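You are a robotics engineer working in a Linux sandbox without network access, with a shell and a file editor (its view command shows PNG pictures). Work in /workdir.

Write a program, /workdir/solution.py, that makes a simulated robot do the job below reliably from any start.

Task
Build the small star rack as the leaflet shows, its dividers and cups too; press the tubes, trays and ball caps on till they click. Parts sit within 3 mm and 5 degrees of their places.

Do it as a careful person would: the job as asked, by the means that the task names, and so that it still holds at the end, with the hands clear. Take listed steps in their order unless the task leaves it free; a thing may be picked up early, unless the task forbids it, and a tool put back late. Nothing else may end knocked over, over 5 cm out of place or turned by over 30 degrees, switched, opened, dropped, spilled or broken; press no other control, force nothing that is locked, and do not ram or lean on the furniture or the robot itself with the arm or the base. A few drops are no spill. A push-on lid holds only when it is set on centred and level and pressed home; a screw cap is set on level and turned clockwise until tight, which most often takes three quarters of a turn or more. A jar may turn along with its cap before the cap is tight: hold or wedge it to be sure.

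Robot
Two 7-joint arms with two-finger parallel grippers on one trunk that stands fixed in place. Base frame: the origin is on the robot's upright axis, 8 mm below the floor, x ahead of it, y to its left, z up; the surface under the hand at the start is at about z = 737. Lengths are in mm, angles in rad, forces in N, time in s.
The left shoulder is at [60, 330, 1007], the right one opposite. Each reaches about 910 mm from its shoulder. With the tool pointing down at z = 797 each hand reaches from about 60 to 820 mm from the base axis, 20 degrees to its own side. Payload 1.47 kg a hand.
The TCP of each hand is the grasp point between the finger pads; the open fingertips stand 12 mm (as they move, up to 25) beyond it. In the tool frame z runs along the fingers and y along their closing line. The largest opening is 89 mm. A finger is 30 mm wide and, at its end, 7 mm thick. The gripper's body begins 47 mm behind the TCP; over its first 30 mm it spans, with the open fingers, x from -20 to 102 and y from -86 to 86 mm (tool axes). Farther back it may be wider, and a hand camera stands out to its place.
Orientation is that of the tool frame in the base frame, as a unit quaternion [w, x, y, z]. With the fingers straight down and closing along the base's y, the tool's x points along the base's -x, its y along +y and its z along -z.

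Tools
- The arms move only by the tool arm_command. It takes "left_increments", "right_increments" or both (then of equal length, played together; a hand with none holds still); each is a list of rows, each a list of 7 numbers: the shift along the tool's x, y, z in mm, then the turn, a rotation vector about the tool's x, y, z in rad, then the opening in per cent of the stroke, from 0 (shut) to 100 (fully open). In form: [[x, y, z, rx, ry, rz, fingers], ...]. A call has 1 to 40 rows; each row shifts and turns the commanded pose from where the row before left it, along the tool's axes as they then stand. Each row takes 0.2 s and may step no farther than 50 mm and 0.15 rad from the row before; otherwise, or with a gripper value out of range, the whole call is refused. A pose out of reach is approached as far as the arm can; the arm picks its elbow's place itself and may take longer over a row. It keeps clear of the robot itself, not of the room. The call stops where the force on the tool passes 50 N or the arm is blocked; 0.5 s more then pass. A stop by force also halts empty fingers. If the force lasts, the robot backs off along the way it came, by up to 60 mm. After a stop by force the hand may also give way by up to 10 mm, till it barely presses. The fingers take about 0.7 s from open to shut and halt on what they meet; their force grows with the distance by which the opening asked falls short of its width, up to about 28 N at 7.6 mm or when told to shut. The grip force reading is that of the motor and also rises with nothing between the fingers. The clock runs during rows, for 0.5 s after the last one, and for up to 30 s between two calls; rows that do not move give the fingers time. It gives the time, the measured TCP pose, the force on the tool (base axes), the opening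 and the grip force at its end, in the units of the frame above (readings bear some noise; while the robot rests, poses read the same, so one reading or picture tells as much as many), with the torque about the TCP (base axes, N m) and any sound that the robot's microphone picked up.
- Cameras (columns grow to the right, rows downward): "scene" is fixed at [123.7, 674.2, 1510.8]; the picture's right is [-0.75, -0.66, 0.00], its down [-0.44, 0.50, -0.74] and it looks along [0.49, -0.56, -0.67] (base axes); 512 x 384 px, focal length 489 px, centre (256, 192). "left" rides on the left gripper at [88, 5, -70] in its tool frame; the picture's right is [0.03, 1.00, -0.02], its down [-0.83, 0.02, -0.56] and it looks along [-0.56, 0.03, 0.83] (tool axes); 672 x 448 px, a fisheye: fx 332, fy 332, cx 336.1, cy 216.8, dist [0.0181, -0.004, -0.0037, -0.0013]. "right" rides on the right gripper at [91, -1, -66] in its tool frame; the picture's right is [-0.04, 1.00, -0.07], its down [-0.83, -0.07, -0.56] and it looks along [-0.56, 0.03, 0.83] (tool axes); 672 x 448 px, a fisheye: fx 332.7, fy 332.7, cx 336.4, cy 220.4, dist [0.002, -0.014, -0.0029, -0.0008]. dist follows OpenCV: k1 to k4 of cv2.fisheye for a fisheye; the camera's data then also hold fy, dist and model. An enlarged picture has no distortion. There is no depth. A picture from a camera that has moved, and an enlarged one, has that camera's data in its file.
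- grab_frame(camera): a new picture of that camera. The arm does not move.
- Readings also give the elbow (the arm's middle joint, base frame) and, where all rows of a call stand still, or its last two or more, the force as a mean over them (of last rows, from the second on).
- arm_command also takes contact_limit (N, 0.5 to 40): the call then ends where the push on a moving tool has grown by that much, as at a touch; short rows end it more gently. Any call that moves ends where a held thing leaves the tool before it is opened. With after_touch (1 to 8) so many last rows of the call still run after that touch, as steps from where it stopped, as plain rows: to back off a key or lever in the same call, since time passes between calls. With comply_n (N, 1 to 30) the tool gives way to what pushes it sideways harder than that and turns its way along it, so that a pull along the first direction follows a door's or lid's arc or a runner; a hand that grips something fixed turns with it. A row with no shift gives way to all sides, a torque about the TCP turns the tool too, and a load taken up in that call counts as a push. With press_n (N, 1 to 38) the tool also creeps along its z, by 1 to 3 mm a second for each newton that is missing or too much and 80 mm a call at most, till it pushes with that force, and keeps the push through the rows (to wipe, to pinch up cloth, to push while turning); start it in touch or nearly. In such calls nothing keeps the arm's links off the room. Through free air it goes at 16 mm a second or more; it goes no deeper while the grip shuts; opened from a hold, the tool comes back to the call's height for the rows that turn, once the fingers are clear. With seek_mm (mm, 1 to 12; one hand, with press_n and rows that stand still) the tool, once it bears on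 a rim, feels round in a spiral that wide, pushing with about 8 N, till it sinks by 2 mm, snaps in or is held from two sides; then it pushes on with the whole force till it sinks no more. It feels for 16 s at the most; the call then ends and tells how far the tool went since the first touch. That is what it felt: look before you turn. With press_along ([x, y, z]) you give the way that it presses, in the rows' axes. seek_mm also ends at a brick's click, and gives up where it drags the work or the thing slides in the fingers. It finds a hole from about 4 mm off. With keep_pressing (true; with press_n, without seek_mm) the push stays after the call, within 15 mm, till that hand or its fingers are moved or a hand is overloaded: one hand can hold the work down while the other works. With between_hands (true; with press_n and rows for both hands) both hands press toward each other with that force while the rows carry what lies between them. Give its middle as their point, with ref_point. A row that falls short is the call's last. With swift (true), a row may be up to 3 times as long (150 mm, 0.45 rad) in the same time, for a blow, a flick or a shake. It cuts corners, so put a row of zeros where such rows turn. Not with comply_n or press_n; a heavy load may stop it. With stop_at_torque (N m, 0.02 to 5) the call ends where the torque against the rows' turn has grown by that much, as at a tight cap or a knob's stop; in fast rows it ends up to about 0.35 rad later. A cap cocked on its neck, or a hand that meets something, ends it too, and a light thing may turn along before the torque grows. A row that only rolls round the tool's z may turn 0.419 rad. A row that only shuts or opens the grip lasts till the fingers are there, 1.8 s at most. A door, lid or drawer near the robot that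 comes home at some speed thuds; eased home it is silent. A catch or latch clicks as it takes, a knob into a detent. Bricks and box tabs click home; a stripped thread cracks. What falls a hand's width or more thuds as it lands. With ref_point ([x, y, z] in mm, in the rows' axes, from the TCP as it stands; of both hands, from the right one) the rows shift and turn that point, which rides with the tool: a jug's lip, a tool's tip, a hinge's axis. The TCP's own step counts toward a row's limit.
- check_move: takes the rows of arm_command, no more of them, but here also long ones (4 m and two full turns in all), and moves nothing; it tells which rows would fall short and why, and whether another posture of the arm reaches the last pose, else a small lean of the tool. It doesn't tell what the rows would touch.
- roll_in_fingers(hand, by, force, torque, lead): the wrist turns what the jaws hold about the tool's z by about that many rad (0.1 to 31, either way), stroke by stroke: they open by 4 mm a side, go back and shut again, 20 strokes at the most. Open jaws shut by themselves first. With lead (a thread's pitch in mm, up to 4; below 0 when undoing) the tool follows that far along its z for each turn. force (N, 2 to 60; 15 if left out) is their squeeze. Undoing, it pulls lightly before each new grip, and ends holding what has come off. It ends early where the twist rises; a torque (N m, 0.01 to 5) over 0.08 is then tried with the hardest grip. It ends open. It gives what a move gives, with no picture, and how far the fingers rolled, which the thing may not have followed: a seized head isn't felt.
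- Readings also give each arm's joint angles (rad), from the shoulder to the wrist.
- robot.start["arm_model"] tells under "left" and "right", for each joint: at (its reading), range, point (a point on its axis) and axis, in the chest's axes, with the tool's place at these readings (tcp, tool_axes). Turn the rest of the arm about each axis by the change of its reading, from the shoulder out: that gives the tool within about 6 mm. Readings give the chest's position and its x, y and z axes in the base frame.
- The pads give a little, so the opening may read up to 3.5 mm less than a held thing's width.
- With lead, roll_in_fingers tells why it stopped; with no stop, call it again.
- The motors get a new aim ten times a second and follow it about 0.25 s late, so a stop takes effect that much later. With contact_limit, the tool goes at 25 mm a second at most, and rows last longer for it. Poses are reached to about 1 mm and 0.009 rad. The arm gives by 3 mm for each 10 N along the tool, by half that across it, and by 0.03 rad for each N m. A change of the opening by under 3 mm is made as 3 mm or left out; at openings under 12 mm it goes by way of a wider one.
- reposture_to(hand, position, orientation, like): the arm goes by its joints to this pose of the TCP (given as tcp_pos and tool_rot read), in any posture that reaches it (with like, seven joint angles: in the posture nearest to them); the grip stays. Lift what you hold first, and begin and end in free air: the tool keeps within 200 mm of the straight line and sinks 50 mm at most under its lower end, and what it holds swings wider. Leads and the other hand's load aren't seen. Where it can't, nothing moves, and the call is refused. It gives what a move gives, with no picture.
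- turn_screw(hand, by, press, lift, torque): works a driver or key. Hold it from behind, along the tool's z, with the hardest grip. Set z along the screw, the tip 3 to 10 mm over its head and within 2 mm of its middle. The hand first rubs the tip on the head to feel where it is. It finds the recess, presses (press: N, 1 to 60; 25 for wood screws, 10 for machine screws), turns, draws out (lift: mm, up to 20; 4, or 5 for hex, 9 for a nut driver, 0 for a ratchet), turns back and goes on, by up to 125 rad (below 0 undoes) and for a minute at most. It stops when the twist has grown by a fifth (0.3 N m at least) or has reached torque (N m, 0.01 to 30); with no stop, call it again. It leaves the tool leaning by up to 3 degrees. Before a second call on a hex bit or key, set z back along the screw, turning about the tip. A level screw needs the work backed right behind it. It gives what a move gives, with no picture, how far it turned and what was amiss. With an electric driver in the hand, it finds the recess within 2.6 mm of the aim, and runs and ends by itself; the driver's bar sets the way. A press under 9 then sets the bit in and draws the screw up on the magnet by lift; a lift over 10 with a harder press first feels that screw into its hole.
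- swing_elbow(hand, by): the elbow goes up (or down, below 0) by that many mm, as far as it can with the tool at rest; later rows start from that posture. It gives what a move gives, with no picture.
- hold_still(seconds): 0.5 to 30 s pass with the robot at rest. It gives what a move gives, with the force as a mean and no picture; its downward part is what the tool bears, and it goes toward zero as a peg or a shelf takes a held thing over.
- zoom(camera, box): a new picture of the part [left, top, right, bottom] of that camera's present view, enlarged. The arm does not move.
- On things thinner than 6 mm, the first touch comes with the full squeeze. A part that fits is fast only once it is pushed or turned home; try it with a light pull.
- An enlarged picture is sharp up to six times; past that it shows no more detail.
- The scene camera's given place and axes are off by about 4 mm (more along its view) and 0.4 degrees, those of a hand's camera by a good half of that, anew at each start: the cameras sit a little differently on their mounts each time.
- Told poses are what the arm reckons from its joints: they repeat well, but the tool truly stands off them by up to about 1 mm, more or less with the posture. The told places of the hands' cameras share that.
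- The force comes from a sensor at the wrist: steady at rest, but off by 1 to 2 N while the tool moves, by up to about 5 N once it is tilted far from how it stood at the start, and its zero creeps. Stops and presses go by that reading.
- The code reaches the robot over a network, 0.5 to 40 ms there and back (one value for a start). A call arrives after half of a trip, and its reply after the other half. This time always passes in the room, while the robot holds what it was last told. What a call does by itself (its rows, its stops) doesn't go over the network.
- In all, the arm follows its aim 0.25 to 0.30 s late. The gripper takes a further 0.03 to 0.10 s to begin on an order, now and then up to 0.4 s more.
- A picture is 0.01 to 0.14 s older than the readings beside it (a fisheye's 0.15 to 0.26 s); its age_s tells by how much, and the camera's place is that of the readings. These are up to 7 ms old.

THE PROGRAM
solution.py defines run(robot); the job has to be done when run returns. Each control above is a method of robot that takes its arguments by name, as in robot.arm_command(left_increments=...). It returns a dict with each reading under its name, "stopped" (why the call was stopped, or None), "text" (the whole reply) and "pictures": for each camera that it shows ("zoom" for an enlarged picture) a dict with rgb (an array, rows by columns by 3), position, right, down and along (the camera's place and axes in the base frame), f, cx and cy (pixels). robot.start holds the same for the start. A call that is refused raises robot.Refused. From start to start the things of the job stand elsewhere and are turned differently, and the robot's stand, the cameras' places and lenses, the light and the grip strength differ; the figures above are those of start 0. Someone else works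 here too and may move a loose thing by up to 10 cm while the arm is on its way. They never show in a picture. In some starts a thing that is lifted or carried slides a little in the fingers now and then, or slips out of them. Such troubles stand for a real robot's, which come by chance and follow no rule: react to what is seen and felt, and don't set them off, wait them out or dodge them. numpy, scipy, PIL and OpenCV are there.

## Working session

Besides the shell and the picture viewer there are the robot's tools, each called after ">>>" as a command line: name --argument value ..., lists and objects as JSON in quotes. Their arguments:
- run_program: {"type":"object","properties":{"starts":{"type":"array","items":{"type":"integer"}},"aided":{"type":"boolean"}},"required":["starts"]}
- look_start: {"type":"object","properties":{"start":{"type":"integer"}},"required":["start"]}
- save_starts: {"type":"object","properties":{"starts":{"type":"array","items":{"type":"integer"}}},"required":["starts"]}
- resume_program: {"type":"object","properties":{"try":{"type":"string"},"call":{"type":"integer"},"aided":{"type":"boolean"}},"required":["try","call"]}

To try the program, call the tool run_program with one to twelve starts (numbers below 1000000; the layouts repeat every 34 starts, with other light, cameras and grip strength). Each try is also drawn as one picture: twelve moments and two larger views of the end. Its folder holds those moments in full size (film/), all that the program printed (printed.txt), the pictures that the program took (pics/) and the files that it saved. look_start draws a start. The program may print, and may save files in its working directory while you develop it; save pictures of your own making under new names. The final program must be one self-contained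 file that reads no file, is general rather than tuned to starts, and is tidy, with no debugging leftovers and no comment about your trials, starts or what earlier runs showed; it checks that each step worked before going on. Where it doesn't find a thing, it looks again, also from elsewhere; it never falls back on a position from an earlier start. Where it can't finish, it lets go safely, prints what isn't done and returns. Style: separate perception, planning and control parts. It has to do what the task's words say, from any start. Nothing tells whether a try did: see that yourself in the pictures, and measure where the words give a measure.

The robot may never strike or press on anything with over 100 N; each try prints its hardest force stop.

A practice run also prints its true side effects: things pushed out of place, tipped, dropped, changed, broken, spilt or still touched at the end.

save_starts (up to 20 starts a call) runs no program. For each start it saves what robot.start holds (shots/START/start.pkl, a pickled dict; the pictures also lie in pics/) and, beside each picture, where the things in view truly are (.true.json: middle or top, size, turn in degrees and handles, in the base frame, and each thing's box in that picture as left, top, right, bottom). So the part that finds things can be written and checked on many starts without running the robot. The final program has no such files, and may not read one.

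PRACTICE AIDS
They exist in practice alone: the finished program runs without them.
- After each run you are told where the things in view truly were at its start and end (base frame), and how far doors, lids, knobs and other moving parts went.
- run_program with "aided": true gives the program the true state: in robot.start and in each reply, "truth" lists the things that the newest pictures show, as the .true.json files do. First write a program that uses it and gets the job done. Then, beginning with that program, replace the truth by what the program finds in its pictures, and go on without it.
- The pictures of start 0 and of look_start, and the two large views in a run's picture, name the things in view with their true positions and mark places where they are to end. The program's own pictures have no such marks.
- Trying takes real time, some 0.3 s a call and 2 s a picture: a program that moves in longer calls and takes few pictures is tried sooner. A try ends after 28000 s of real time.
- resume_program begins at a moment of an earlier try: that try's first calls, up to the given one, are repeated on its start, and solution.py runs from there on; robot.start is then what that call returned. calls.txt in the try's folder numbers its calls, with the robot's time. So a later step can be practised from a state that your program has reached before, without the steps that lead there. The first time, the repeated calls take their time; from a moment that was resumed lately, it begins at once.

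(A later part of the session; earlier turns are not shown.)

>>> run_program --starts '[1,3,7,12,15,16,17,18,19,39]'

```text
start 1: the program ran to its end; ended at 1209 s after 855 calls; force stops 0; side effects: none; picture: runs/031_start1/film.png
truly, at the start (base frame, mm): pink star tray middle [578.0, 114.0, 760.0], turned 132.0 degrees; purple divider middle [345.0, 175.0, 751.0], turned -159.0 degrees; purple divider middle [314.0, 188.0, 751.0], turned -173.0 degrees; purple divider middle [383.0, 46.0, 751.0], turned -12.0 degrees; purple divider middle [327.0, 31.0, 751.0], turned 157.0 degrees; purple hanging cup middle [312.0, 434.0, 753.0], turned -66.0 degrees; purple hanging cup middle [378.0, -210.0, 753.0], turned 135.0 degrees; yellow star tray middle [516.0, 456.0, 760.0], turned 84.0 degrees; orange star tray middle [621.0, -220.0, 756.0], turned 139.0 degrees; white tube middle [420.0, -75.0, 765.0], turned 23.0 degrees; white tube middle [375.0, 312.0, 765.0], turned 146.0 degrees; white tube middle [463.0, -173.0, 765.0], turned 89.0 degrees; white tube middle [421.0, -115.0, 765.0], turned -70.0 degrees; blue tube middle [368.0, 403.0, 765.0], turned 36.0 degrees; blue tube middle [358.0, 482.0, 765.0], turned 158.0 degrees; blue tube middle [357.0, 376.0, 765.0], turned -19.0 degrees
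truly, at the end (base frame, mm): pink star tray middle [542.0, 45.0, 760.0], turned -99.0 degrees; purple divider middle [543.0, 45.0, 873.0], turned -99.0 degrees; purple divider middle [542.0, 45.0, 980.0], turned 81.0 degrees; purple divider middle [549.0, 85.0, 767.0], turned 81.0 degrees; purple divider middle [536.0, 6.0, 767.0], turned 81.0 degrees; purple hanging cup middle [559.0, 149.0, 969.0], turned 81.0 degrees; purple hanging cup middle [525.0, -59.0, 969.0], turned -99.0 degrees; yellow star tray middle [542.0, 45.0, 866.0], turned 81.0 degrees; orange star tray middle [542.0, 45.0, 972.0], turned 81.0 degrees; white tube middle [469.0, -32.0, 813.0], turned 37.0 degrees; white tube middle [497.0, 141.0, 813.0], turned 130.0 degrees; white tube middle [588.0, -51.0, 813.0], turned 88.0 degrees; white tube middle [615.0, 123.0, 813.0], turned -40.0 degrees; blue tube middle [469.0, -32.0, 919.0], turned 5.0 degrees; blue tube middle [496.0, 141.0, 919.0], turned 97.0 degrees; blue tube middle [615.0, 123.0, 919.0], turned 41.0 degrees
The rack is built.
wall 1713 sim 1209 cpu 153 calls 855

start 3: the program ran to its end; ended at 1078 s after 768 calls; force stops 0; side effects: none; picture: runs/031_start3/film.png
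truly, at the start (base frame, mm): pink star tray middle [605.0, 15.0, 759.0], turned -79.0 degrees; purple divider middle [418.0, 99.0, 750.0], turned -156.0 degrees; purple divider middle [379.0, 96.0, 750.0], turned -179.0 degrees; purple divider middle [419.0, -29.0, 750.0], turned 29.0 degrees; purple divider middle [373.0, -52.0, 750.0], turned -178.0 degrees; purple hanging cup middle [381.0, 335.0, 752.0], turned -161.0 degrees; purple hanging cup middle [431.0, -333.0, 752.0], turned -5.0 degrees; yellow star tray middle [644.0, -236.0, 755.0], turned 160.0 degrees; orange star tray middle [582.0, 318.0, 759.0], turned 94.0 degrees; white tube middle [451.0, -226.0, 764.0], turned -70.0 degrees; white tube middle [431.0, 281.0, 764.0], turned -77.0 degrees; white tube middle [435.0, 368.0, 764.0], turned 4.0 degrees; white tube middle [482.0, -172.0, 764.0], turned 152.0 degrees; blue tube middle [453.0, -286.0, 764.0], turned 117.0 degrees; blue tube middle [463.0, 232.0, 764.0], turned -56.0 degrees; blue tube middle [463.0, 309.0, 764.0], turned 135.0 degrees
truly, at the end (base frame, mm): pink star tray middle [542.0, -12.0, 759.0], turned -87.0 degrees; purple divider middle [544.0, -52.0, 766.0], turned -87.0 degrees; purple divider middle [542.0, -13.0, 979.0], turned 93.0 degrees; purple divider middle [540.0, 28.0, 766.0], turned 93.0 degrees; purple divider middle [542.0, -12.0, 872.0], turned -87.0 degrees; purple hanging cup middle [538.0, 93.0, 968.0], turned 93.0 degrees; purple hanging cup middle [548.0, -118.0, 968.0], turned -87.0 degrees; yellow star tray middle [542.0, -12.0, 865.0], turned -87.0 degrees; orange star tray middle [542.0, -12.0, 971.0], turned 93.0 degrees; white tube middle [598.0, 78.0, 812.0], turned -91.0 degrees; white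 tube middle [486.0, -103.0, 812.0], turned -41.0 degrees; white tube middle [606.0, -97.0, 812.0], turned 152.0 degrees; blue tube middle [487.0, -103.0, 918.0], turned 147.0 degrees; blue tube middle [478.0, 73.0, 918.0], turned -61.0 degrees; blue tube middle [598.0, 79.0, 918.0], turned 121.0 degrees; blue tube middle [606.0, -97.0, 918.0], turned -85.0 degrees
The rack is built.
wall 1528 sim 1078 cpu 106 calls 768

start 7: the program ran to its end; ended at 432 s after 316 calls; force stops 0; side effects: mini ball2 on the floor; picture: runs/031_start7/film.png
truly, at the start (base frame, mm): pink star tray middle [554.0, -228.0, 773.0], turned 162.0 degrees; purple divider middle [425.0, -94.0, 765.0], turned -27.0 degrees; purple divider middle [397.0, -69.0, 765.0], turned 173.0 degrees; purple divider middle [430.0, -224.0, 765.0], turned 173.0 degrees; purple divider middle [364.0, -233.0, 765.0], turned -5.0 degrees; purple hanging cup middle [416.0, 172.0, 766.0], turned -6.0 degrees; purple hanging cup middle [363.0, -416.0, 766.0], turned -66.0 degrees; yellow star tray middle [632.0, 73.0, 773.0], turned -11.0 degrees; orange star tray middle [619.0, -445.0, 773.0], turned 74.0 degrees; white tube middle [439.0, -466.0, 778.0], turned -143.0 degrees; white tube middle [519.0, 121.0, 778.0], turned 126.0 degrees; white tube middle [460.0, -335.0, 778.0], turned -161.0 degrees; white tube middle [503.0, 195.0, 778.0], turned -3.0 degrees; blue tube middle [412.0, -499.0, 778.0], turned 24.0 degrees; blue tube middle [487.0, 74.0, 778.0], turned -17.0 degrees; blue tube middle [468.0, -386.0, 778.0], turned -56.0 degrees
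truly, at the end (base frame, mm): pink star tray middle [546.0, -120.0, 773.0], turned 83.0 degrees; purple divider middle [551.0, -80.0, 781.0], turned -97.0 degrees; purple divider middle [397.0, -69.0, 765.0], turned 173.0 degrees; purple divider middle [541.0, -160.0, 781.0], turned -97.0 degrees; purple divider middle [346.0, -230.0, 745.0], turned 173.0 degrees; purple hanging cup middle [416.0, 172.0, 766.0], turned -6.0 degrees; purple hanging cup middle [363.0, -416.0, 766.0], turned -66.0 degrees; yellow star tray middle [632.0, 73.0, 773.0], turned -11.0 degrees; orange star tray middle [619.0, -445.0, 773.0], turned 74.0 degrees; white tube middle [616.0, -39.0, 827.0], turned 15.0 degrees; white tube middle [476.0, -201.0, 826.0], turned 96.0 degrees; white tube middle [596.0, -215.0, 826.0], turned -146.0 degrees; white tube middle [497.0, -26.0, 826.0], turned -17.0 degrees; blue tube middle [412.0, -499.0, 778.0], turned 24.0 degrees; blue tube middle [487.0, 74.0, 778.0], turned -17.0 degrees; blue tube middle [468.0, -386.0, 778.0], turned -56.0 degrees
Stopped: no arm can get there.
Steps not done: 3 (white tube), 4 (yello
wall 677 sim 432 cpu 61 calls 316

start 12: the program ran to its end; ended at 1923 s after 1277 calls; force stops 0; side effects: none; picture: runs/031_start12/film.png
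truly, at the start (base frame, mm): pink star tray middle [570.0, 30.0, 770.0], turned -118.0 degrees; purple divider middle [399.0, 81.0, 761.0], turned -179.0 degrees; purple divider middle [360.0, 63.0, 761.0], turned 178.0 degrees; purple divider middle [400.0, -69.0, 761.0], turned -180.0 degrees; purple divider middle [350.0, -69.0, 761.0], turned -180.0 degrees; purple hanging cup middle [369.0, 296.0, 763.0], turned 179.0 degrees; purple hanging cup middle [348.0, -365.0, 763.0], turned 38.0 degrees; yellow star tray middle [587.0, -202.0, 770.0], turned 165.0 degrees; orange star tray middle [575.0, 284.0, 770.0], turned -83.0 degrees; white tube middle [440.0, 237.0, 775.0], turned 106.0 degrees; white tube middle [422.0, -208.0, 775.0], turned 86.0 degrees; white tube middle [443.0, 288.0, 775.0], turned -37.0 degrees; white tube middle [417.0, -253.0, 775.0], turned -120.0 degrees; blue tube middle [420.0, -348.0, 775.0], turned -126.0 degrees; blue tube middle [436.0, 339.0, 775.0], turned -106.0 degrees; blue tube middle [419.0, -299.0, 775.0], turned -113.0 degrees
truly, at the end (base frame, mm): pink star tray middle [519.0, 2.0, 770.0], turned 91.0 degrees; purple divider middle [519.0, -38.0, 777.0], turned -89.0 degrees; purple divider middle [519.0, 2.0, 990.0], turned 91.0 degrees; purple divider middle [519.0, 41.0, 777.0], turned -89.0 degrees; purple divider middle [519.0, 1.0, 884.0], turned 91.0 degrees; purple hanging cup middle [518.0, 107.0, 980.0], turned 91.0 degrees; purple hanging cup middle [522.0, -104.0, 980.0], turned -89.0 degrees; yellow star tray middle [519.0, 2.0, 876.0], turned -90.0 degrees; orange star tray middle [519.0, 2.0, 982.0], turned -89.0 degrees; white tube middle [578.0, 90.0, 823.0], turned 92.0 degrees; white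 tube middle [580.0, -86.0, 823.0], turned 101.0 degrees; white tube middle [458.0, 89.0, 823.0], turned -67.0 degrees; white tube middle [460.0, -87.0, 823.0], turned -105.0 degrees; blue tube middle [580.0, -86.0, 929.0], turned -95.0 degrees; blue tube middle [578.0, 90.0, 929.0], turned -136.0 degrees; blue tube middle [458.0, 89.0, 929.0], turned -68.0 degrees
The rack is built.
wall 2531 sim 1923 cpu 342 calls 1277

start 15: the program ran to its end; ended at 1235 s after 882 calls; force stops 0; side effects: none; picture: runs/031_start15/film.png
truly, at the start (base frame, mm): pink star tray middle [572.0, 57.0, 774.0], turned -156.0 degrees; purple divider middle [441.0, 44.0, 766.0], turned -160.0 degrees; purple divider middle [391.0, 45.0, 766.0], turned -167.0 degrees; purple divider middle [460.0, -110.0, 766.0], turned -169.0 degrees; purple divider middle [420.0, -90.0, 766.0], turned 179.0 degrees; purple hanging cup middle [383.0, 301.0, 767.0], turned 165.0 degrees; purple hanging cup middle [434.0, -314.0, 767.0], turned 13.0 degrees; yellow star tray middle [589.0, 351.0, 771.0], turned 91.0 degrees; orange star tray middle [702.0, -278.0, 774.0], turned -22.0 degrees; white tube middle [525.0, -219.0, 779.0], turned 162.0 degrees; white tube middle [560.0, -293.0, 779.0], turned 156.0 degrees; white tube middle [469.0, 261.0, 779.0], turned -146.0 degrees; white tube middle [469.0, 351.0, 779.0], turned -77.0 degrees; blue tube middle [462.0, 176.0, 779.0], turned 108.0 degrees; blue tube middle [521.0, -250.0, 779.0], turned 48.0 degrees; blue tube middle [473.0, 216.0, 779.0], turned -132.0 degrees
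truly, at the end (base frame, mm): pink star tray middle [562.0, -3.0, 774.0], turned -84.0 degrees; purple divider middle [567.0, -42.0, 782.0], turned -84.0 degrees; purple divider middle [563.0, -3.0, 888.0], turned -84.0 degrees; purple divider middle [558.0, 37.0, 782.0], turned -84.0 degrees; purple divider middle [562.0, -3.0, 994.0], turned 97.0 degrees; purple hanging cup middle [551.0, 102.0, 984.0], turned 97.0 degrees; purple hanging cup middle [575.0, -107.0, 984.0], turned -83.0 degrees; yellow star tray middle [562.0, -3.0, 881.0], turned 96.0 degrees; orange star tray middle [562.0, -3.0, 987.0], turned 97.0 degrees; white tube middle [632.0, -83.0, 827.0], turned -153.0 degrees; white tube middle [513.0, -97.0, 827.0], turned -174.0 degrees; white tube middle [612.0, 91.0, 827.0], turned -160.0 degrees; blue tube middle [632.0, -83.0, 934.0], turned -27.0 degrees; blue tube middle [612.0, 92.0, 934.0], turned -146.0 degrees; blue tube middle [513.0, -97.0, 934.0], turned 149.0 degrees; white ball cap middle [493.0, 78.0, 1019.0], turned 141.0 degrees
The rack is built.
wall 1759 sim 1235 cpu 132 calls 882

start 16: the program ran to its end; ended at 1171 s after 833 calls; force stops 0; side effects: none; picture: runs/031_start16/film.png
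truly, at the start (base frame, mm): pink star tray middle [478.0, 32.0, 759.0], turned -91.0 degrees; purple divider middle [355.0, 108.0, 750.0], turned -143.0 degrees; purple divider middle [298.0, 99.0, 750.0], turned -180.0 degrees; purple divider middle [335.0, -50.0, 750.0], turned 4.0 degrees; purple divider middle [298.0, -51.0, 750.0], turned -180.0 degrees; purple hanging cup middle [457.0, 241.0, 752.0], turned 13.0 degrees; purple hanging cup middle [274.0, -352.0, 752.0], turned -150.0 degrees; yellow star tray middle [545.0, 340.0, 755.0], turned 122.0 degrees; orange star tray middle [574.0, -213.0, 755.0], turned -169.0 degrees; white tube middle [392.0, -234.0, 764.0], turned 36.0 degrees; white tube middle [380.0, -284.0, 764.0], turned -159.0 degrees; white tube middle [381.0, 334.0, 764.0], turned 90.0 degrees; white tube middle [368.0, 363.0, 764.0], turned 108.0 degrees; blue tube middle [370.0, -192.0, 764.0], turned -60.0 degrees; blue tube middle [368.0, 200.0, 764.0], turned 82.0 degrees; blue tube middle [402.0, 255.0, 764.0], turned 129.0 degrees
truly, at the end (base frame, mm): pink star tray middle [479.0, 28.0, 759.0], turned -92.0 degrees; purple divider middle [481.0, 68.0, 766.0], turned -92.0 degrees; purple divider middle [478.0, 28.0, 979.0], turned 88.0 degrees; purple divider middle [478.0, -12.0, 766.0], turned 88.0 degrees; purple divider middle [480.0, 28.0, 873.0], turned -92.0 degrees; purple hanging cup middle [482.0, 133.0, 969.0], turned 88.0 degrees; purple hanging cup middle [476.0, -77.0, 969.0], turned -92.0 degrees; yellow star tray middle [479.0, 28.0, 865.0], turned 88.0 degrees; orange star tray middle [479.0, 28.0, 971.0], turned -92.0 degrees; white tube middle [536.0, -62.0, 812.0], turned 51.0 degrees; white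 tube middle [416.0, -58.0, 812.0], turned -145.0 degrees; white tube middle [422.0, 118.0, 812.0], turned 75.0 degrees; white tube middle [542.0, 114.0, 812.0], turned 76.0 degrees; blue tube middle [416.0, -58.0, 918.0], turned -46.0 degrees; blue tube middle [542.0, 114.0, 918.0], turned 67.0 degrees; blue tube middle [422.0, 118.0, 918.0], turned 111.0 degrees
The rack is built.
wall 1652 sim 1171 cpu 122 calls 831

start 17: the program ran to its end; ended at 1125 s after 792 calls; force stops 0; side effects: none; picture: runs/031_start17/film.png
truly, at the start (base frame, mm): pink star tray middle [659.0, -124.0, 768.0], turned 25.0 degrees; purple divider middle [453.0, -23.0, 759.0], turned 176.0 degrees; purple divider middle [389.0, -35.0, 759.0], turned 179.0 degrees; purple divider middle [427.0, -148.0, 759.0], turned -178.0 degrees; purple divider middle [393.0, -162.0, 759.0], turned 176.0 degrees; purple hanging cup middle [427.0, 238.0, 761.0], turned 89.0 degrees; purple hanging cup middle [366.0, -484.0, 761.0], turned 127.0 degrees; yellow star tray middle [619.0, 169.0, 768.0], turned 85.0 degrees; orange star tray middle [622.0, -452.0, 764.0], turned 34.0 degrees; white tube middle [461.0, -312.0, 773.0], turned -177.0 degrees; white tube middle [515.0, 163.0, 773.0], turned -82.0 degrees; white tube middle [446.0, -439.0, 773.0], turned 42.0 degrees; white tube middle [457.0, -407.0, 773.0], turned 2.0 degrees; blue tube middle [480.0, -275.0, 773.0], turned 38.0 degrees; blue tube middle [500.0, 211.0, 773.0], turned 4.0 degrees; blue tube middle [514.0, 267.0, 773.0], turned -178.0 degrees
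truly, at the end (base frame, mm): pink star tray middle [551.0, -35.0, 768.0], turned 87.0 degrees; purple divider middle [549.0, -75.0, 775.0], turned 87.0 degrees; purple divider middle [551.0, -35.0, 882.0], turned -93.0 degrees; purple divider middle [554.0, 5.0, 775.0], turned -93.0 degrees; purple divider middle [550.0, -35.0, 988.0], turned -93.0 degrees; purple hanging cup middle [557.0, 70.0, 978.0], turned 87.0 degrees; purple hanging cup middle [546.0, -140.0, 978.0], turned -93.0 degrees; yellow star tray middle [551.0, -35.0, 874.0], turned 87.0 degrees; orange star tray middle [551.0, -35.0, 980.0], turned 87.0 degrees; white tube middle [605.0, -126.0, 821.0], turned -162.0 degrees; white tube middle [616.0, 50.0, 821.0], turned -80.0 degrees; white tube middle [486.0, -119.0, 821.0], turned 88.0 degrees; blue tube middle [606.0, -126.0, 927.0], turned 54.0 degrees; blue tube middle [486.0, -119.0, 927.0], turned 64.0 degrees; blue tube middle [496.0, 57.0, 927.0], turned 153.0 degrees; blue tube middle [616.0, 50.0, 927.0], turned 136.0 degrees
The rack is built.
wall 1575 sim 1125 cpu 113 calls 790

start 18: the program ran to its end; ended at 1178 s after 898 calls; force stops 0; side effects: none; picture: runs/031_start18/film.png
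truly, at the start (base frame, mm): pink star tray middle [602.0, -29.0, 768.0], turned 81.0 degrees; purple divider middle [388.0, 27.0, 760.0], turned 34.0 degrees; purple divider middle [338.0, 10.0, 760.0], turned -138.0 degrees; purple divider middle [413.0, -121.0, 760.0], turned -30.0 degrees; purple divider middle [360.0, -126.0, 760.0], turned 150.0 degrees; purple hanging cup middle [330.0, 109.0, 761.0], turned 177.0 degrees; purple hanging cup middle [364.0, -422.0, 761.0], turned 16.0 degrees; yellow star tray middle [606.0, -343.0, 768.0], turned 19.0 degrees; orange star tray middle [547.0, 251.0, 768.0], turned -38.0 degrees; white tube middle [429.0, 155.0, 773.0], turned -130.0 degrees; white tube middle [409.0, 187.0, 773.0], turned 86.0 degrees; white tube middle [472.0, -322.0, 773.0], turned 8.0 degrees; white tube middle [464.0, -269.0, 773.0], turned 174.0 degrees; blue tube middle [469.0, -237.0, 773.0], turned -14.0 degrees; blue tube middle [412.0, 304.0, 773.0], turned 121.0 degrees; blue tube middle [383.0, 237.0, 773.0], turned 72.0 degrees
truly, at the end (base frame, mm): pink star tray middle [532.0, -33.0, 768.0], turned 96.0 degrees; purple divider middle [528.0, 7.0, 776.0], turned 96.0 degrees; purple divider middle [532.0, -34.0, 882.0], turned -84.0 degrees; purple divider middle [536.0, -73.0, 776.0], turned -84.0 degrees; purple divider middle [531.0, -33.0, 988.0], turned 96.0 degrees; purple hanging cup middle [521.0, 72.0, 978.0], turned 96.0 degrees; purple hanging cup middle [543.0, -138.0, 978.0], turned -84.0 degrees; yellow star tray middle [532.0, -33.0, 874.0], turned 96.0 degrees; orange star tray middle [532.0, -33.0, 981.0], turned -84.0 degrees; white tube middle [463.0, 48.0, 821.0], turned -145.0 degrees; white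 tube middle [582.0, 61.0, 821.0], turned 41.0 degrees; white tube middle [601.0, -114.0, 821.0], turned 38.0 degrees; white tube middle [481.0, -127.0, 821.0], turned -171.0 degrees; blue tube middle [481.0, -127.0, 928.0], turned 2.0 degrees; blue tube middle [463.0, 48.0, 928.0], turned 91.0 degrees; blue tube middle [582.0, 61.0, 928.0], turned 133.0 degrees
The rack is built.
wall 1688 sim 1178 cpu 131 calls 898

start 19: the program ran to its end; ended at 429 s after 193 calls; force stops 0; side effects: none; picture: runs/031_start19/film.png
truly, at the start (base frame, mm): pink star tray middle [683.0, -33.0, 770.0], turned 8.0 degrees; purple divider middle [515.0, 89.0, 761.0], turned 175.0 degrees; purple divider middle [465.0, 93.0, 761.0], turned 175.0 degrees; purple divider middle [502.0, -61.0, 761.0], turned 175.0 degrees; purple divider middle [473.0, -45.0, 761.0], turned 166.0 degrees; purple hanging cup middle [492.0, 345.0, 763.0], turned 173.0 degrees; purple hanging cup middle [410.0, -337.0, 763.0], turned -84.0 degrees; yellow star tray middle [709.0, 209.0, 770.0], turned 98.0 degrees; orange star tray middle [737.0, -242.0, 766.0], turned -71.0 degrees; white tube middle [515.0, -255.0, 775.0], turned 58.0 degrees; white tube middle [543.0, -264.0, 775.0], turned 174.0 degrees; white tube middle [562.0, 237.0, 775.0], turned 161.0 degrees; white tube middle [598.0, 345.0, 775.0], turned 83.0 degrees; blue tube middle [503.0, -194.0, 775.0], turned -81.0 degrees; blue tube middle [538.0, 206.0, 775.0], turned 107.0 degrees; blue tube middle [590.0, 298.0, 775.0], turned -142.0 degrees
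truly, at the end (base frame, mm): pink star tray middle [609.0, -14.0, 770.0], turned 86.0 degrees; purple divider middle [611.0, 26.0, 777.0], turned -94.0 degrees; purple divider middle [465.0, 93.0, 761.0], turned 175.0 degrees; purple divider middle [526.0, -69.0, 755.0], turned 175.0 degrees; purple divider middle [473.0, -45.0, 761.0], turned 166.0 degrees; purple hanging cup middle [492.0, 345.0, 763.0], turned 173.0 degrees; purple hanging cup middle [410.0, -337.0, 763.0], turned -84.0 degrees; yellow star tray middle [709.0, 209.0, 770.0], turned 98.0 degrees; orange star tray middle [737.0, -242.0, 766.0], turned -71.0 degrees; white tube middle [515.0, -255.0, 775.0], turned 58.0 degrees; white tube middle [543.0, -264.0, 775.0], turned 174.0 degrees; white tube middle [562.0, 237.0, 775.0], turned 161.0 degrees; white tube middle [598.0, 345.0, 775.0], turned 83.0 degrees; blue tube middle [503.0, -194.0, 775.0], turned -81.0 degrees; blue tube middle [538.0, 206.0, 775.0], turned 107.0 degrees; blue tube middle [590.0, 298.0, 775.0], turned -142.0 degrees
Stopped: the left arm did not come down on the purple divider.
Steps not done: 2 (purple divider), 3 (w
wall 521 sim 429 cpu 62 calls 193

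start 39: the program ran to its end; ended at 549 s after 410 calls; force stops 1, the hardest at 52 N; side effects: none; picture: runs/031_start39/film.png
truly, at the start (base frame, mm): pink star tray middle [576.0, 120.0, 773.0], turned -90.0 degrees; purple divider middle [412.0, 156.0, 765.0], turned -24.0 degrees; purple divider middle [335.0, 147.0, 765.0], turned -7.0 degrees; purple divider middle [420.0, 26.0, 765.0], turned 178.0 degrees; purple divider middle [356.0, 1.0, 765.0], turned 148.0 degrees; purple hanging cup middle [392.0, 339.0, 766.0], turned -179.0 degrees; purple hanging cup middle [322.0, -213.0, 766.0], turned 98.0 degrees; yellow star tray middle [589.0, 350.0, 773.0], turned -1.0 degrees; orange star tray middle [593.0, -219.0, 773.0], turned -53.0 degrees; white tube middle [462.0, 253.0, 778.0], turned 171.0 degrees; white tube middle [429.0, -256.0, 778.0], turned -115.0 degrees; white tube middle [455.0, 391.0, 778.0], turned -91.0 degrees; white tube middle [416.0, -210.0, 778.0], turned 176.0 degrees; blue tube middle [451.0, -101.0, 778.0], turned -39.0 degrees; blue tube middle [429.0, -147.0, 778.0], turned 49.0 degrees; blue tube middle [466.0, 439.0, 778.0], turned 122.0 degrees
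truly, at the end (base frame, mm): pink star tray middle [743.0, 242.0, 770.0], turned 20.0 degrees; purple divider middle [781.0, 256.0, 777.0], turned 20.0 degrees; purple divider middle [335.0, 147.0, 765.0], turned -7.0 degrees; purple divider middle [706.0, 229.0, 777.0], turned -160.0 degrees; purple divider middle [745.0, 235.0, 883.0], turned -160.0 degrees; purple hanging cup middle [392.0, 339.0, 766.0], turned -179.0 degrees; purple hanging cup middle [322.0, -213.0, 766.0], turned 98.0 degrees; yellow star tray middle [745.0, 236.0, 876.0], turned 20.0 degrees; orange star tray middle [558.0, -291.0, 770.0], turned -26.0 degrees; white tube middle [641.0, 266.0, 827.0], turned -91.0 degrees; white tube middle [847.0, 212.0, 819.0], turned 42.0 degrees; white tube middle [681.0, 153.0, 819.0], turned -8.0 degrees; blue tube middle [451.0, -101.0, 778.0], turned -39.0 degrees; blue tube middle [429.0, -147.0, 778.0], turned 49.0 degrees; blue tube middle [466.0, 439.0, 778.0], turned 122.0 degrees; blue tube middle [644.0, 259.0, 933.0], turned 19.0 degrees
Stopped: the left arm fell short.
While leaving: the left arm fell short.
While leaving: the left arm fell short.
Steps not done: 6 (blue tube), 7 (orange
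wall 925 sim 548 cpu 62 calls 410
```

```bash
cd /workdir && cp -r src tmp/src_031 && cat lg && ./st 31 | cut -c1-900
```

```text
#!/bin/bash
# lg RUN START FROM TO [all]: log lines between two times
f=$(printf "/workdir/runs/%03d_start%s/log.txt" $1 $2)
awk -v a=${3:-0} -v b=${4:-99999} '($1+0>=a && $1+0<=b) || $2 !~ /^#/' $f | { if [ -z "$5" ]; then grep -v "   go \|SEARCH\|   opening"; else cat; fi; } | sed -E 's/ +/ /g; s/\[ /[/g; s/ \]/]/g; s/-0\. /0 /g; s/([0-9])\. /\1 /g' | cut -c1-${W:-170}
1 u 1tr:(Rcap)DD 2di:s. 2di:s1 3tu:s.P! 3tu:s.P! 3tu:s!. 3tu:s.P! 4tr:s.P! 5di:s. 6tu:s.P! 6tu:s.P! 6tu:s.P! 6tu:s.P! 7tr:s.P! 8di:s. 9ca:s.P! 9ca:(Rcap)Ds9s10s9s9s9s9s.P! 9ca:(Rcap)D<X920> 9ca:(Rcap)Ds.P! 9ca:(Rcap)Ds.P! 10cu:s. 10cu:s.
3 u 1tr:(Rcap)DD 2di:s. 2di:s. 3tu:s.P! 3tu:s.P! 3tu:s.P! 3tu:s.P! 4tr:s.P! 5di:s. 6tu:s.P! 6tu:s11s.P! 6tu:s.P! 6tu:s.P! 7tr:s.P! 8di:s. 9ca:s.P! 9ca:s.P! 9ca:s.P! 9ca:(Rcap)uDs.P! 10cu:s. 10cu:s.
7 u 1tr:<X59> 1tr:D 2di:s. 2di:s. 3tu:s.P! 3tu:s.P! 3tu:<X257> 3tu:[thud]s.P! 3tu:f(Rtub)Gf<X336> 3tu:(Rtub)Ds10s.P<X420> 3tu:P<X420> 3tu:P<X420> 3tu:P<X420> 3tu:P<X420> 3tu:P<X420> 3tu:P<X420> 3tu:P<X420> 3tu:P<X420> 3tu:P<X420> 3tu:Pu
12 uu 1tr:D 2di:s. 2di:s. 3tu:s.P! 3tu:s.P! 3tu:s.P! 3tu:s.P! 4tr:s.P! 5di:s. 6tu:s10s10s.P! 6tu:s.P! 6tu:s.P! 6tu:s.P! 7tr:s.P! 8di:s. 9ca:s.P! 9ca:(Rcap)(Rcap)G<X765> 9ca:s.P! 9ca:s.P! 9ca:u(Rcap)D(Rcap)D<X999> 9ca:(Rcap)D<X1072> 9ca:(Rcap)D(Rcap)D(Rcap)D(Rcap)D(Rcap)D(Rcap)D<X1317> 9ca:(Rcap)D(Rcap)D(Rcap)D(Rcap)D(Rcap)D(Rcap)D<X1563> 9ca:(Rcap)D(Rcap)D(Rcap)D(Rcap)D(Rcap)G(Rcap)D<X1799> 9ca:s.P! 10cu:s4 10cu:us.
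15 u 1tr:D 2di:s30s1{s0.83 2.8 0.9} 2di:s. 3tu:us.P! 3tu:s.P! 3tu:s.P! 3tu:s.P! 4tr:s.P! 5di:s. 6tu:s11s10s11s7s11s.P! 6tu:s.P! 6tu:s.P! 6tu:s.P! 7tr:s.P! 8di:s3{s0.82 3.2 0.7} 9ca:<X757> 9ca:s.P! 9ca:(Rcap)Ds.P! 9ca:(Rcap)Ds.P! 9ca:(Rcap)Ds1P! 10cu:s. 10cu:s.
16 u 1tr: 2di:us2 2di:s1 3tu:(Rcap)Ds.P! 3tu:s.P! 3tu:s.P! 3tu:s.P! 4tr:s.P! 5di:s2 6tu:s11s11s12s.P! 6tu:s9s9s11s.P! 6tu:s.P! 6tu:s.P! 7tr:s4P! 8di:s. 9ca:s.P! 9ca:s.P! 9ca:s.Pu! 9ca:(Rcap)D(Rcap)Ds.P! 10cu:s. 10cu:s2{s0.85 1.5 2.4}
17  1tr:uD 2di:s. 2di:s1 3tu:s.P! 3tu:s.P! 3tu:s.P! 3tu:s.P! 4tr:s.P! 5di:s. 6tu:s.P! 6tu:s.P! 6tu:s.P! 6tu:s.P! 7tr:s.P! 8di:s. 9ca:s.P! 9ca:s.P! 9ca:(Rcap)Dus.P! 9ca:(Rcap)uDs.P! 10cu:s. 10cu:s.
18 u 1tr:D 2di:s. 2di:s1 3tu:s.P! 3tu:s.P! 3tu:s.P! 3tu:s.P! 4tr:s.P! 5di:s1 6tu:s.P! 6tu:s.P! 6tu:s.P! 6tu:s10s.P! 7tr:s.P! 8di:s. 9ca:s.P! 9ca:s.P! 9ca:s9s9s9s10s9s9s9s10s9<X879>D 9ca:(Rcap)Ds.P! 9ca:(Rcap)Ds.P! 10cu:s. 10cu:<X1138> 10cu:s.
19 u 1tr:D 2di:<X108> 2di:s. 2di:u<X183> 2di:(Rdiv)G<X206> 2di:(Rdiv)G<X229> 2di:(Rdiv)G<X254> 2di:(Rdiv)G<X279> 2di:(Rdiv)G<X299> 2di:(Rdiv)G<X319> 2di:(Rdiv)G<X332> 2di:(Rdiv)G<X353> 2di:(Rdiv)G<X378> 2di:(Rdiv)G<X393> 2di:(Rdiv)G
39 uu 1tr:D 2di:s2 2di:s2 3tu:s.P! 3tu:s.P! 3tu:s.P! 3tu:s.P! 4tr:s.P! 5di:s1 6tu:s8s!9u<X458> 6tu:<X473>D<X487>D<X503>D<X509>D<X517>Dc<X520>Dc<X523>Dc<X526>Dc<X529>Dc<X532>Dc<X535>Dc
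```

```bash
cd /workdir && ./lg 31 39 405 480 all
```

```text
 405.6 #307 settle 4 [0.2 -0.2 1.3] r[0.1 0.2 0.1]
 408.6 #308 feel l 10.0 left 8.5 off [0.2 0 8.5] r[0.1 -0.3 0.1] F [-0.6 0.1 0.]
 410.1 #309 go l 4 [583.4 142.1 997.7] tilt 1 spin -164 err [-0.6 -0.5 0.7] r[0.1 -0.5 0.] q3 0.3
 410.1 #311 rack f57 True s0.87 moved [0.2 -0.3 -0.8] r[0 0 -0.3] tilt 0.03
 410.1 #311 held tube f58 s0.83 n336 moved [0.1 0.1 -0.1] r[-0.2 -1.4 -0.]
 414.4 #316 settle 5 [0.3 0.1 0.4] r[0.2 0.1 0.]
 417.3 #317 HEARD snap
 417.3 #317 feel l 10.0 left 8.9 off [2.1 -0.2 8.6] r[0.3 -0.2 0.1] F [-0.2 -0.3 -2.6]
 419.8 #319 go l 4 [586.1 141.5 997.2] tilt 1 spin -164 err [1.7 -0.4 1.1] r[0.5 -0.5 0.] q3 0.3
 419.8 #321 rack f59 False s0.36 moved [0 0 0.] r[0 0 0.] tilt 0.03
 423.6 #322 go l 13 [560.2 480.3 1115.3] tilt 26 spin -89 err [0.2 0.3 0.3] r[-0.2 0.4 0.2] q3 -0.1
 427.6 #324 go r 16 [475.4 62.3 1068.7] tilt 26 spin -179 err [0 0.4 0.3] r[-0.1 -0.1 0.1] q3 1.6
 431.7 #325 go r 16 [559.9 -480.1 1113.7] tilt 26 spin 90 err [-0.1 -0.1 -1.3] r[-0.2 0.1 0.1] q3 0.6
 435.7 #327 go r 16 [475.7 62.5 1068.7] tilt 26 spin 179 err [0.3 0.6 0.3] r[0.1 0 -0.1] q3 1.6
 439.6 #330 go r 14 [523.2 16.8 1069.3] tilt 0 spin 90 err [0.5 -0.4 0.2] r[0.2 0 0.] q3 1.8
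 443.4 #331 go r 15 [560.2 -480 1114.8] tilt 26 spin 89 err [0.2 0 -0.2] r[0.3 0 -0.1] q3 2.0
 446.9 #332 reposture_to {'hand': 'right', 'position': [560.2, -480.0, 1114.8], 'orientation': [np.float64(0.1640734392998083), np.float64(-0.6873076390180994), np.float6
 452.7 #336 go r 15 [522.6 17.1 1069.7] tilt 0 spin 90 err [-0.1 -0.1 0.6] r[0.3 0 0.] q3 0.4
 458.2 #339 go r 22 [493.8 95.1 1068.6] tilt 12 spin -119 err [-0.6 -0.2 0.4] r[0.1 0.2 0.3] q3 0.8
 458.2 #340 RECOVER the rack is not where it was
 458.2 #340 == STEP 6 blue tube cpu 48
 458.2 #340 SEAT
 463.9 #341 go r 22 [560.2 -480.8 1116.] tilt 26 spin 90 err [0.2 -0.8 1.] r[0 0 0.2] q3 0.2
 473.0 #348 RECOVER the left arm fell short
 473.0 #348 SET_DOWN
 479.6 #352 go l 14 [613.5 283 897.6] tilt 1 spin -134 err [0.8 1.1 0.5] r[0 0.1 0.4] q3 0.1
 479.6 #354 held tube f60 s0.46 n264 moved [-8.6 -0.2 -5.] r[0.2 -24.2 0.6]
```

```bash
cd /workdir && ./lg 31 7 40 70 | cut -c1-200; echo ...; ./lg 31 7 240 421 | cut -c1-160 | head -90
```

```text
 59.0 #30 refit pink tray f2 False s0.19 [555.9 -229 743.3] tilt 0 moved [0 0 0.] r[0 0 0.]
 59.0 #30 RECOVER the pink tray does not lie as it seemed to
 59.0 #30 == STEP 1 pink tray cpu 24
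 63.1 #33 find f3 pink tray [596 -169 780.] t0 missing {}
 63.1 #33 site [543.6 -122 742.8] r[0 0 83.4] from [595.8 -168.7 743.4] r[-0.1 -0.4 162.3] board [524.2 -160 742.8] r[0 0 -6.6]
 63.1 #33 pick? pink tray [596 -169 780.] right grasp 10 w3 lean 0 slant 0.00 cost 0.1
 68.5 #36 refit pink tray f4 True s0.91 [595.1 -169 742.2] tilt 0 moved [-0.6 -0.2 -1.2] r[-0.2 -0.1 -0.2]
 68.5 #36 pick? pink tray [595 -169 779.] right grasp 10 w3 lean 0 slant 0.00 cost 0.1
...
 240.2 #169 HEARD snap
 242.8 #171 == STEP 3 white tube cpu 37
 242.8 #171 pick? white tube [440 -466 800.] right grasp 2 w16 lean 0 slant -0.00 cost 0.2
 246.6 #175 refit white tube f32 True s0.88 [439 -465.7 742.5] tilt 0 moved [-0.8 0.4 -1.5] r[-0.1 0.1 -0.]
 246.6 #175 pick? white tube [439 -466 799.] right grasp 2 w16 lean 0 slant -0.00 cost 0.2
 250.2 #177 feel r 5.0 left 0.0 off [0.2 -0.4 0.1] r[0 -0.1 0.1] F [0.2 -0.2 0.5]
 252.4 #179 feel r 5 left 0.0 off [-0.3 -0.1 -0.3] r[0 -0.1 0.1] F [0.1 -0.2 0.1]
 254.8 #182 held tube f33 s0.87 n344 moved [0 0 -0.5] r[-0.6 -0.2 0.]
 254.8 #182 SEAT
 257.3 #184 STOP stopped in row 10 (right hand): the held thing left the tool; the commanded pose is now the measured one
 257.3 #184 RECOVER the white tube is not in the right hand
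 257.3 #184 == STEP 3 white tube cpu 38
 259.4 #186 HEARD thud
 259.4 #187 find f34 white tube [383 -213 751.] t89 missing {}
 259.4 #187 pick? white tube [519 121 800.] right grasp 2 w16 lean 0 slant -0.00 cost 0.3
 263.5 #191 refit white tube f35 True s0.88 [519.8 120.6 743.] tilt 0 moved [0.5 -0.1 -0.6] r[-0.1 0.1 -0.]
 263.5 #191 pick? white tube [520 121 799.] right grasp 2 w16 lean 0 slant 0.00 cost 0.3
 266.9 #193 feel r 5.0 left 0.0 off [0.5 -0.2 -0.6] r[0.2 0 -0.] F [0.2 -0.3 0.5]
 269.4 #195 feel r 5 left 0.0 off [0.1 -0.1 -0.4] r[-0.2 -0.1 0.] F [0.3 -0.1 0.3]
 271.7 #198 held tube f36 s0.78 n338 moved [-0.7 0.1 -0.4] r[-0.2 -0.3 -0.]
 271.7 #198 SEAT
 275.8 #202 rack f37 True s0.91 moved [-0.2 0.8 0.5] r[0.2 -0.1 0.1] tilt 0.07
 275.8 #202 held tube f38 s0.87 n338 moved [0.4 0 -0.4] r[0 -0.1 0.]
 281.3 #209 settle 7 [-0.5 -0.1 -0.] r[0.2 0 0.]
 284.2 #210 feel r 10.0 left 0.0 off [0 0 2.2] r[0.2 0 0.] F [-0.5 -0.3 4.2]
 284.2 #212 held tube f39 s0.89 n338 moved [0 0 -0.] r[0 0 0.]
 287.1 #214 FINISH
 287.1 #214 PRESS
 288.2 #216 rack f40 True s0.83 moved [0 -0.5 -0.5] r[0.1 0 -0.1] tilt 0.02
 291.1 #218 feel r 3.0 left 7.8 off [0.1 0.1 7.8] r[-0.3 0.1 0.] F [0.2 -0.3 1.]
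 291.1 #218 F [0.2 -0.3 1.] [474.9 -202.3 886.8]
 292.6 #219 F [0.2 0.2 12.5] [474.9 -202.9 886.4]
 294.0 #220 HEARD snap
 296.4 #222 == STEP 3 white tube cpu 41
 299.3 #225 FORGOT white cap [333.5 -230.9 748.1] f41
 299.3 #226 refit white tube f42 True s0.99 [409.5 -261.7 751.1] tilt 90 moved [0.6 1.2 0.4] r[0 0 0.1]
 299.3 #226 find f43 white cap [323 -74 745.] t82 missing {}
 299.3 #226 pick? white tube [383 -212 751.] None
 299.3 #226 RELAY white tube
 299.3 #226 pick? white tube [383 -212 751.] None
 299.3 #226 MAKE_ROOM white tube
 299.3 #226 DRAG
 312.8 #229 feel r 4.0 left 0.0 off [-0.3 0.3 -0.] r[0.2 0.2 0.2] F [0.6 0 0.6]
 314.7 #230 feel r 2.5 left 4.4 off [0.1 0.4 4.4] r[0.2 0.2 0.2] F [0.6 -0.1 0.9]
 316.6 #231 wipe [0 -16 0.] [420.9 -201.7 776.1] F [0.7 0.1 0.3]
 322.7 #235 FORGOT purple divider [365.3 -234.3 761.3] f44
 322.7 #236 refit white tube f45 False s0.63 [409.5 -277.7 751.1] tilt 90 moved [0 0 0.] r[0 0 0.]
 322.7 #236 STUDY
 336.8 #247 tumbled f46 white [392.3 -230.2 752.8] white tube [383 -212 751.] t89 s0.83
 336.8 #247 RECOVER the white tube does not lie as it seemed to
 336.8 #247 == STEP 3 white tube cpu 50
 341.9 #250 find f47 purple divider [350 -230 745.] t89 missing {}
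 345.1 #254 refit white tube f48 True s0.98 [409.7 -261.8 751.1] tilt 90 moved [-0.1 -0.1 0.4] r[0 0 -0.]
 345.1 #254 pick? white tube [383 -212 751.] None
 345.1 #254 RELAY white tube
 345.1 #254 pick? white tube [383 -212 751.] right grasp 15 w16 lean 30 slant -0.00 cost 9.5
 356.7 #258 refit white tube f49 True s0.91 [409 -261.7 751.1] tilt 90 moved [-0.6 0.1 -0.1] r[-0.1 -0.1 0.1]
 356.7 #258 pick? white tube [383 -212 751.] right grasp 7 w16 lean 30 slant -0.00 cost 9.5
 362.7 #260 feel r 5.0 left 0.0 off [-0.2 -0.5 0.7] r[0.2 0 0.1] F [-1.2 0.2 3.8]
 364.9 #262 feel r 5 left 0.0 off [0.1 -0.7 0.5] r[0.1 0.1 0.1] F [-0.4 -0.2 0.2]
 367.3 #265 held tube f50 s0.84 n320 moved [-0.6 0 0.8] r[0 -0.2 -0.]
 367.3 #265 SET_DOWN
 373.6 #269 held tube f51 s0.85 n320 moved [0 0.2 0.1] r[-0.1 0 -0.]
 378.5 #271 feel r 4.0 left 0.0 off [0 -0.2 0.6] r[0.1 0.1 -0.1] F [-1 0.4 0.5]
 380.4 #272 feel r 2.5 left 5.1 off [0.6 -0.4 5.1] r[0.1 0.1 -0.1] F [-0.6 0.5 1.1]
 387.6 #278 refit white tube f52 True s0.89 [659.3 -135.7 812.7] tilt 180 moved [-0.1 0.4 -0.1] r[0 -0.2 -0.]
 387.6 #278 pick? white tube [660 -136 757.] right grasp 2 w16 lean 0 slant 0.00 cost 0.1
 389.9 #282 refit white tube f53 True s0.86 [659.3 -136.3 813.1] tilt 180 moved [0 -0.6 0.4] r[0.1 0 3.9]
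 389.9 #282 pick? white tube [660 -136 757.] right grasp 2 w16 lean 0 slant 0.00 cost 0.0
 394.0 #284 feel r 5.0 left 0.0 off [0 0 -0.6] r[-0.1 -0.1 -0.2] F [-0.1 -0.1 0.4]
 396.3 #286 feel r 5 left 0.0 off [-0.4 0.1 -0.2] r[0 0.1 -0.2] F [0 -0.3 0.2]
 398.6 #289 held tube f54 s0.87 n318 moved [0.2 0.1 -0.7] r[0.7 -0.5 0.]
 398.6 #289 SEAT
 401.5 #293 rack f55 True s0.86 moved [3 -0.2 1.] r[0.2 -0.2 0.3] tilt 0.26
 401.5 #293 held tube f56 s0.89 n322 moved [0 -0.1 0.1] r[0 0 -0.]
 404.9 #297 settle 4 [-0.1 0 1.1] r[0 0.3 -0.4]
 407.6 #298 feel r 10.0 left 9.7 off [0.4 0.1 9.7] r[0 0.3 -0.4] F [0 -0.1 0.3]
 409.1 #301 rack f57 True s0.84 moved [-0.4 1.2 -0.7] r[0 -0.1 -0.4] tilt 0.29
 409.1 #301 held tube f58 s0.87 n322 moved [0 0.1 -0.2] r[0 0.1 0.]
 414.9 #308 settle 7 [-0.5 -0.2 -0.7] r[-0.3 -0.3 0.1]
 417.8 #309 feel r 10.0 left 0.0 off [-0.1 -0.1 2.1] r[0.1 -0.1 -0.] F [-0.1 -1.1 3.5]
 417.8 #311 held tube f59 s0.88 n322 moved [-0.1 0 0.] r[-0.1 0 -0.]
 420.6 #313 FINISH
 420.6 #313 PRESS
 420.6 #313 RECOVER no arm can get there
 420.6 #313 == STEP 3 white tube cpu 60
 420.6 #313 FINISH
 420.6 #313 PRESS
 420.6 #313 RECOVER no arm can get there
 420.6 #313 == STEP 3 white tube cpu 61
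```

```bash
cd /workdir && ./lg 31 19 90 112 | cut -c1-160; echo ...; ./lg 31 19 150 260 | cut -c1-160 | head -70
```

```text
 91.4 #46 refit pink tray f5 True s0.82 [604.8 -12.8 739.9] tilt 0 moved [-0.7 0.6 -0.3] r[-0.1 -0.2 0.1]
 91.4 #46 == STEP 2 purple divider cpu 26
 91.4 #46 pick? purple divider [501 -60 759.] right grasp 3 w3 lean 0 slant -0.00 cost 1.5
 96.9 #50 refit purple divider f6 True s0.92 [501.6 -62.5 740.7] tilt 0 moved [0.1 -2.6 0.6] r[0 0 0.4]
 96.9 #50 pick? purple divider [501 -63 760.] right grasp 3 w3 lean 0 slant -0.00 cost 1.3
 101.7 #52 feel r 5.0 left 0.0 off [0.1 -0.2 0.2] r[0.1 0 0.] F [0 0 0.1]
 104.2 #54 feel r 5 left 0.0 off [0.6 0.6 0.2] r[0.1 0 0.] F [-0.2 0 -0.2]
 106.6 #56 held divider f7 s0.77 n211 moved [0.9 -0.1 -0.7] r[-0.1 0.9 -0.5]
 106.6 #56 SEAT
 108.4 #58 STOP stopped in row 6 (right hand): the held thing left the tool; the commanded pose is now the measured one
 108.4 #58 RECOVER the purple divider is not in the right hand
 108.4 #58 == STEP 2 purple divider cpu 28
 110.5 #61 find f8 purple divider [527 -69 742.] t89 missing {}
 110.5 #61 pick? purple divider [514 89 759.] right grasp 9 w3 lean 0 slant 0.00 cost 2.1
...
 164.0 #97 reposture_to {'hand': 'right', 'position': [559.3, -479.5, 1115.8], 'orientation': [np.float64(-0.1609814881932255), np.float64(0.6889207786654183), 
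 183.3 #107 tumbled f18 purple [520.9 -66.3 750.] purple divider [521 -68 755.] t37 s0.60
 183.3 #107 RECOVER the purple divider does not lie as it seemed to
 183.3 #107 == STEP 2 purple divider cpu 35
 188.7 #111 refit purple divider f19 True s0.90 [509.1 -66.8 741.] tilt 41 moved [-0.4 0.4 0.6] r[0 4.1 0.2]
 188.7 #111 pick? purple divider [522 -68 755.] None
 188.7 #111 pick? purple divider [522 -68 755.] None
 188.7 #111 RELAY purple divider
 188.7 #111 pick? purple divider [522 -68 755.] None
 188.7 #111 MAKE_ROOM purple divider
 188.7 #111 DRAG
 204.3 #116 feel l 4.0 left 0.0 off [-1.9 0.9 -0.6] r[0.3 0 0.] F [0.1 0 -0.1]
 206.7 #117 feel l 2.5 left 0.0 off [-1 1.7 -0.3] r[0.3 0 0.] F [0 0 -0.1]
 206.7 #117 RECOVER the left arm did not come down on the purple divider
 209.8 #119 == STEP 2 purple divider cpu 39
 209.8 #119 pick? purple divider [522 -68 755.] None
 209.8 #119 pick? purple divider [522 -68 755.] None
 209.8 #119 RELAY purple divider
 209.8 #119 pick? purple divider [522 -68 755.] None
 209.8 #119 MAKE_ROOM purple divider
 209.8 #119 DRAG
 227.0 #124 feel r 4.0 left 0.0 off [0 0.5 0.2] r[-0.1 0 -0.1] F [-0.2 0 0.4]
 229.3 #125 feel r 2.5 left 0.0 off [0.4 0.6 0.6] r[-0.1 0 -0.1] F [-0.4 0.1 0.6]
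 229.3 #125 RECOVER the right arm did not come down on the purple divider
 231.5 #126 == STEP 2 purple divider cpu 41
 231.5 #126 pick? purple divider [522 -68 755.] None
 231.5 #126 pick? purple divider [522 -68 755.] None
 231.5 #126 RELAY purple divider
 231.5 #126 pick? purple divider [522 -68 755.] None
 231.5 #126 MAKE_ROOM purple divider
 231.5 #126 DRAG
 252.0 #132 feel l 4.0 left 0.0 off [-1.7 1 0.4] r[0.1 0 -0.3] F [0.3 0.1 -0.1]
 254.4 #133 feel l 2.5 left 0.0 off [-1.2 1.6 0.3] r[0.1 -0.1 -0.2] F [0.2 0.2 -0.2]
 254.4 #133 RECOVER the left arm did not come down on the purple divider
 257.5 #135 == STEP 2 purple divider cpu 43
 257.5 #135 pick? purple divider [522 -68 755.] None
 257.5 #135 pick? purple divider [522 -68 755.] None
 257.5 #135 RELAY purple divider
 257.5 #135 pick? purple divider [522 -68 755.] None
 257.5 #135 MAKE_ROOM purple divider
 257.5 #135 DRAG
```

View /workdir/runs/031_start19/film.png

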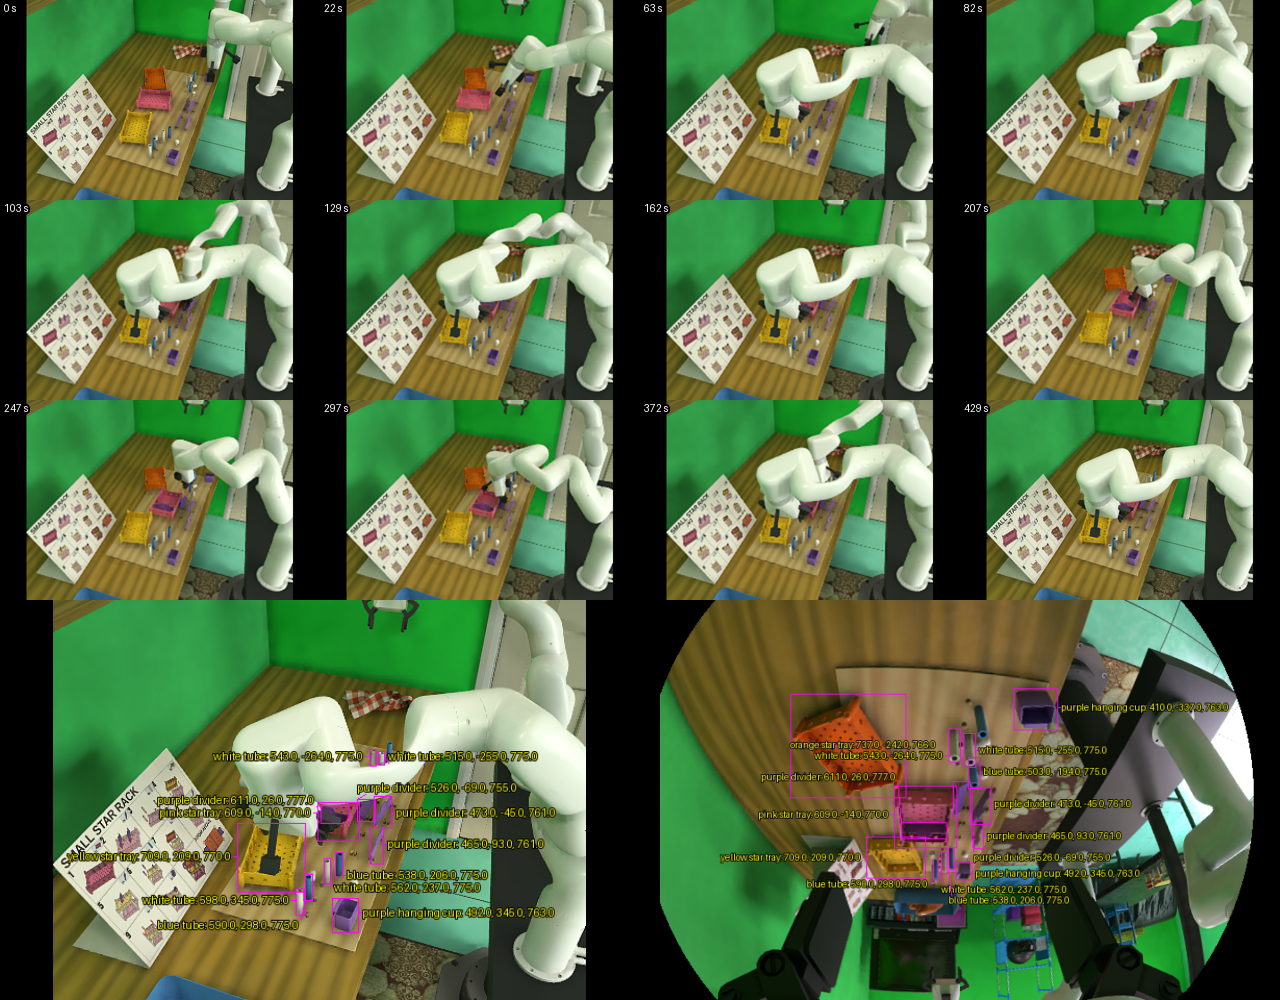

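```bash
cd /workdir && H=330 python dev/fv.py 31:19 19z 18 && cat dev/fv.py
```

```text
exec(open('/workdir/dev/dv.py').read())
# usage: fv.py RUN:START k... ; overlays of logged fits
ims=[]; r=None
for a in sys.argv[1:]:
    if ':' in a: r=a; continue
    raw=a.endswith('r'); last=a.rstrip('r').endswith('z'); k=int(a.rstrip('rz'))
    for f in fits(r,ks=[k]):
        for v in f['views'][-1:] if last else f['views']:
            items=[(SHAPES[f['kind']],f['at'])] if 'kind' in f else [(SHAPES[p[1]],p[2]) for p in f['parts']+f['new']]
            im=overlay(v,[] if raw else items,1,most=900)
            H=int(os.environ.get("H",448)); im=cv2.resize(im,None,fx=H/im.shape[0],fy=H/im.shape[0],interpolation=cv2.INTER_AREA)
            cv2.putText(im,'%s f%d %s'%(r,k,f['tag']),(5,15),0,.5,(255,255,255)); ims.append(im)
save('a.png',ims,min(len(ims),1400//max(i.shape[1] for i in ims)))
```

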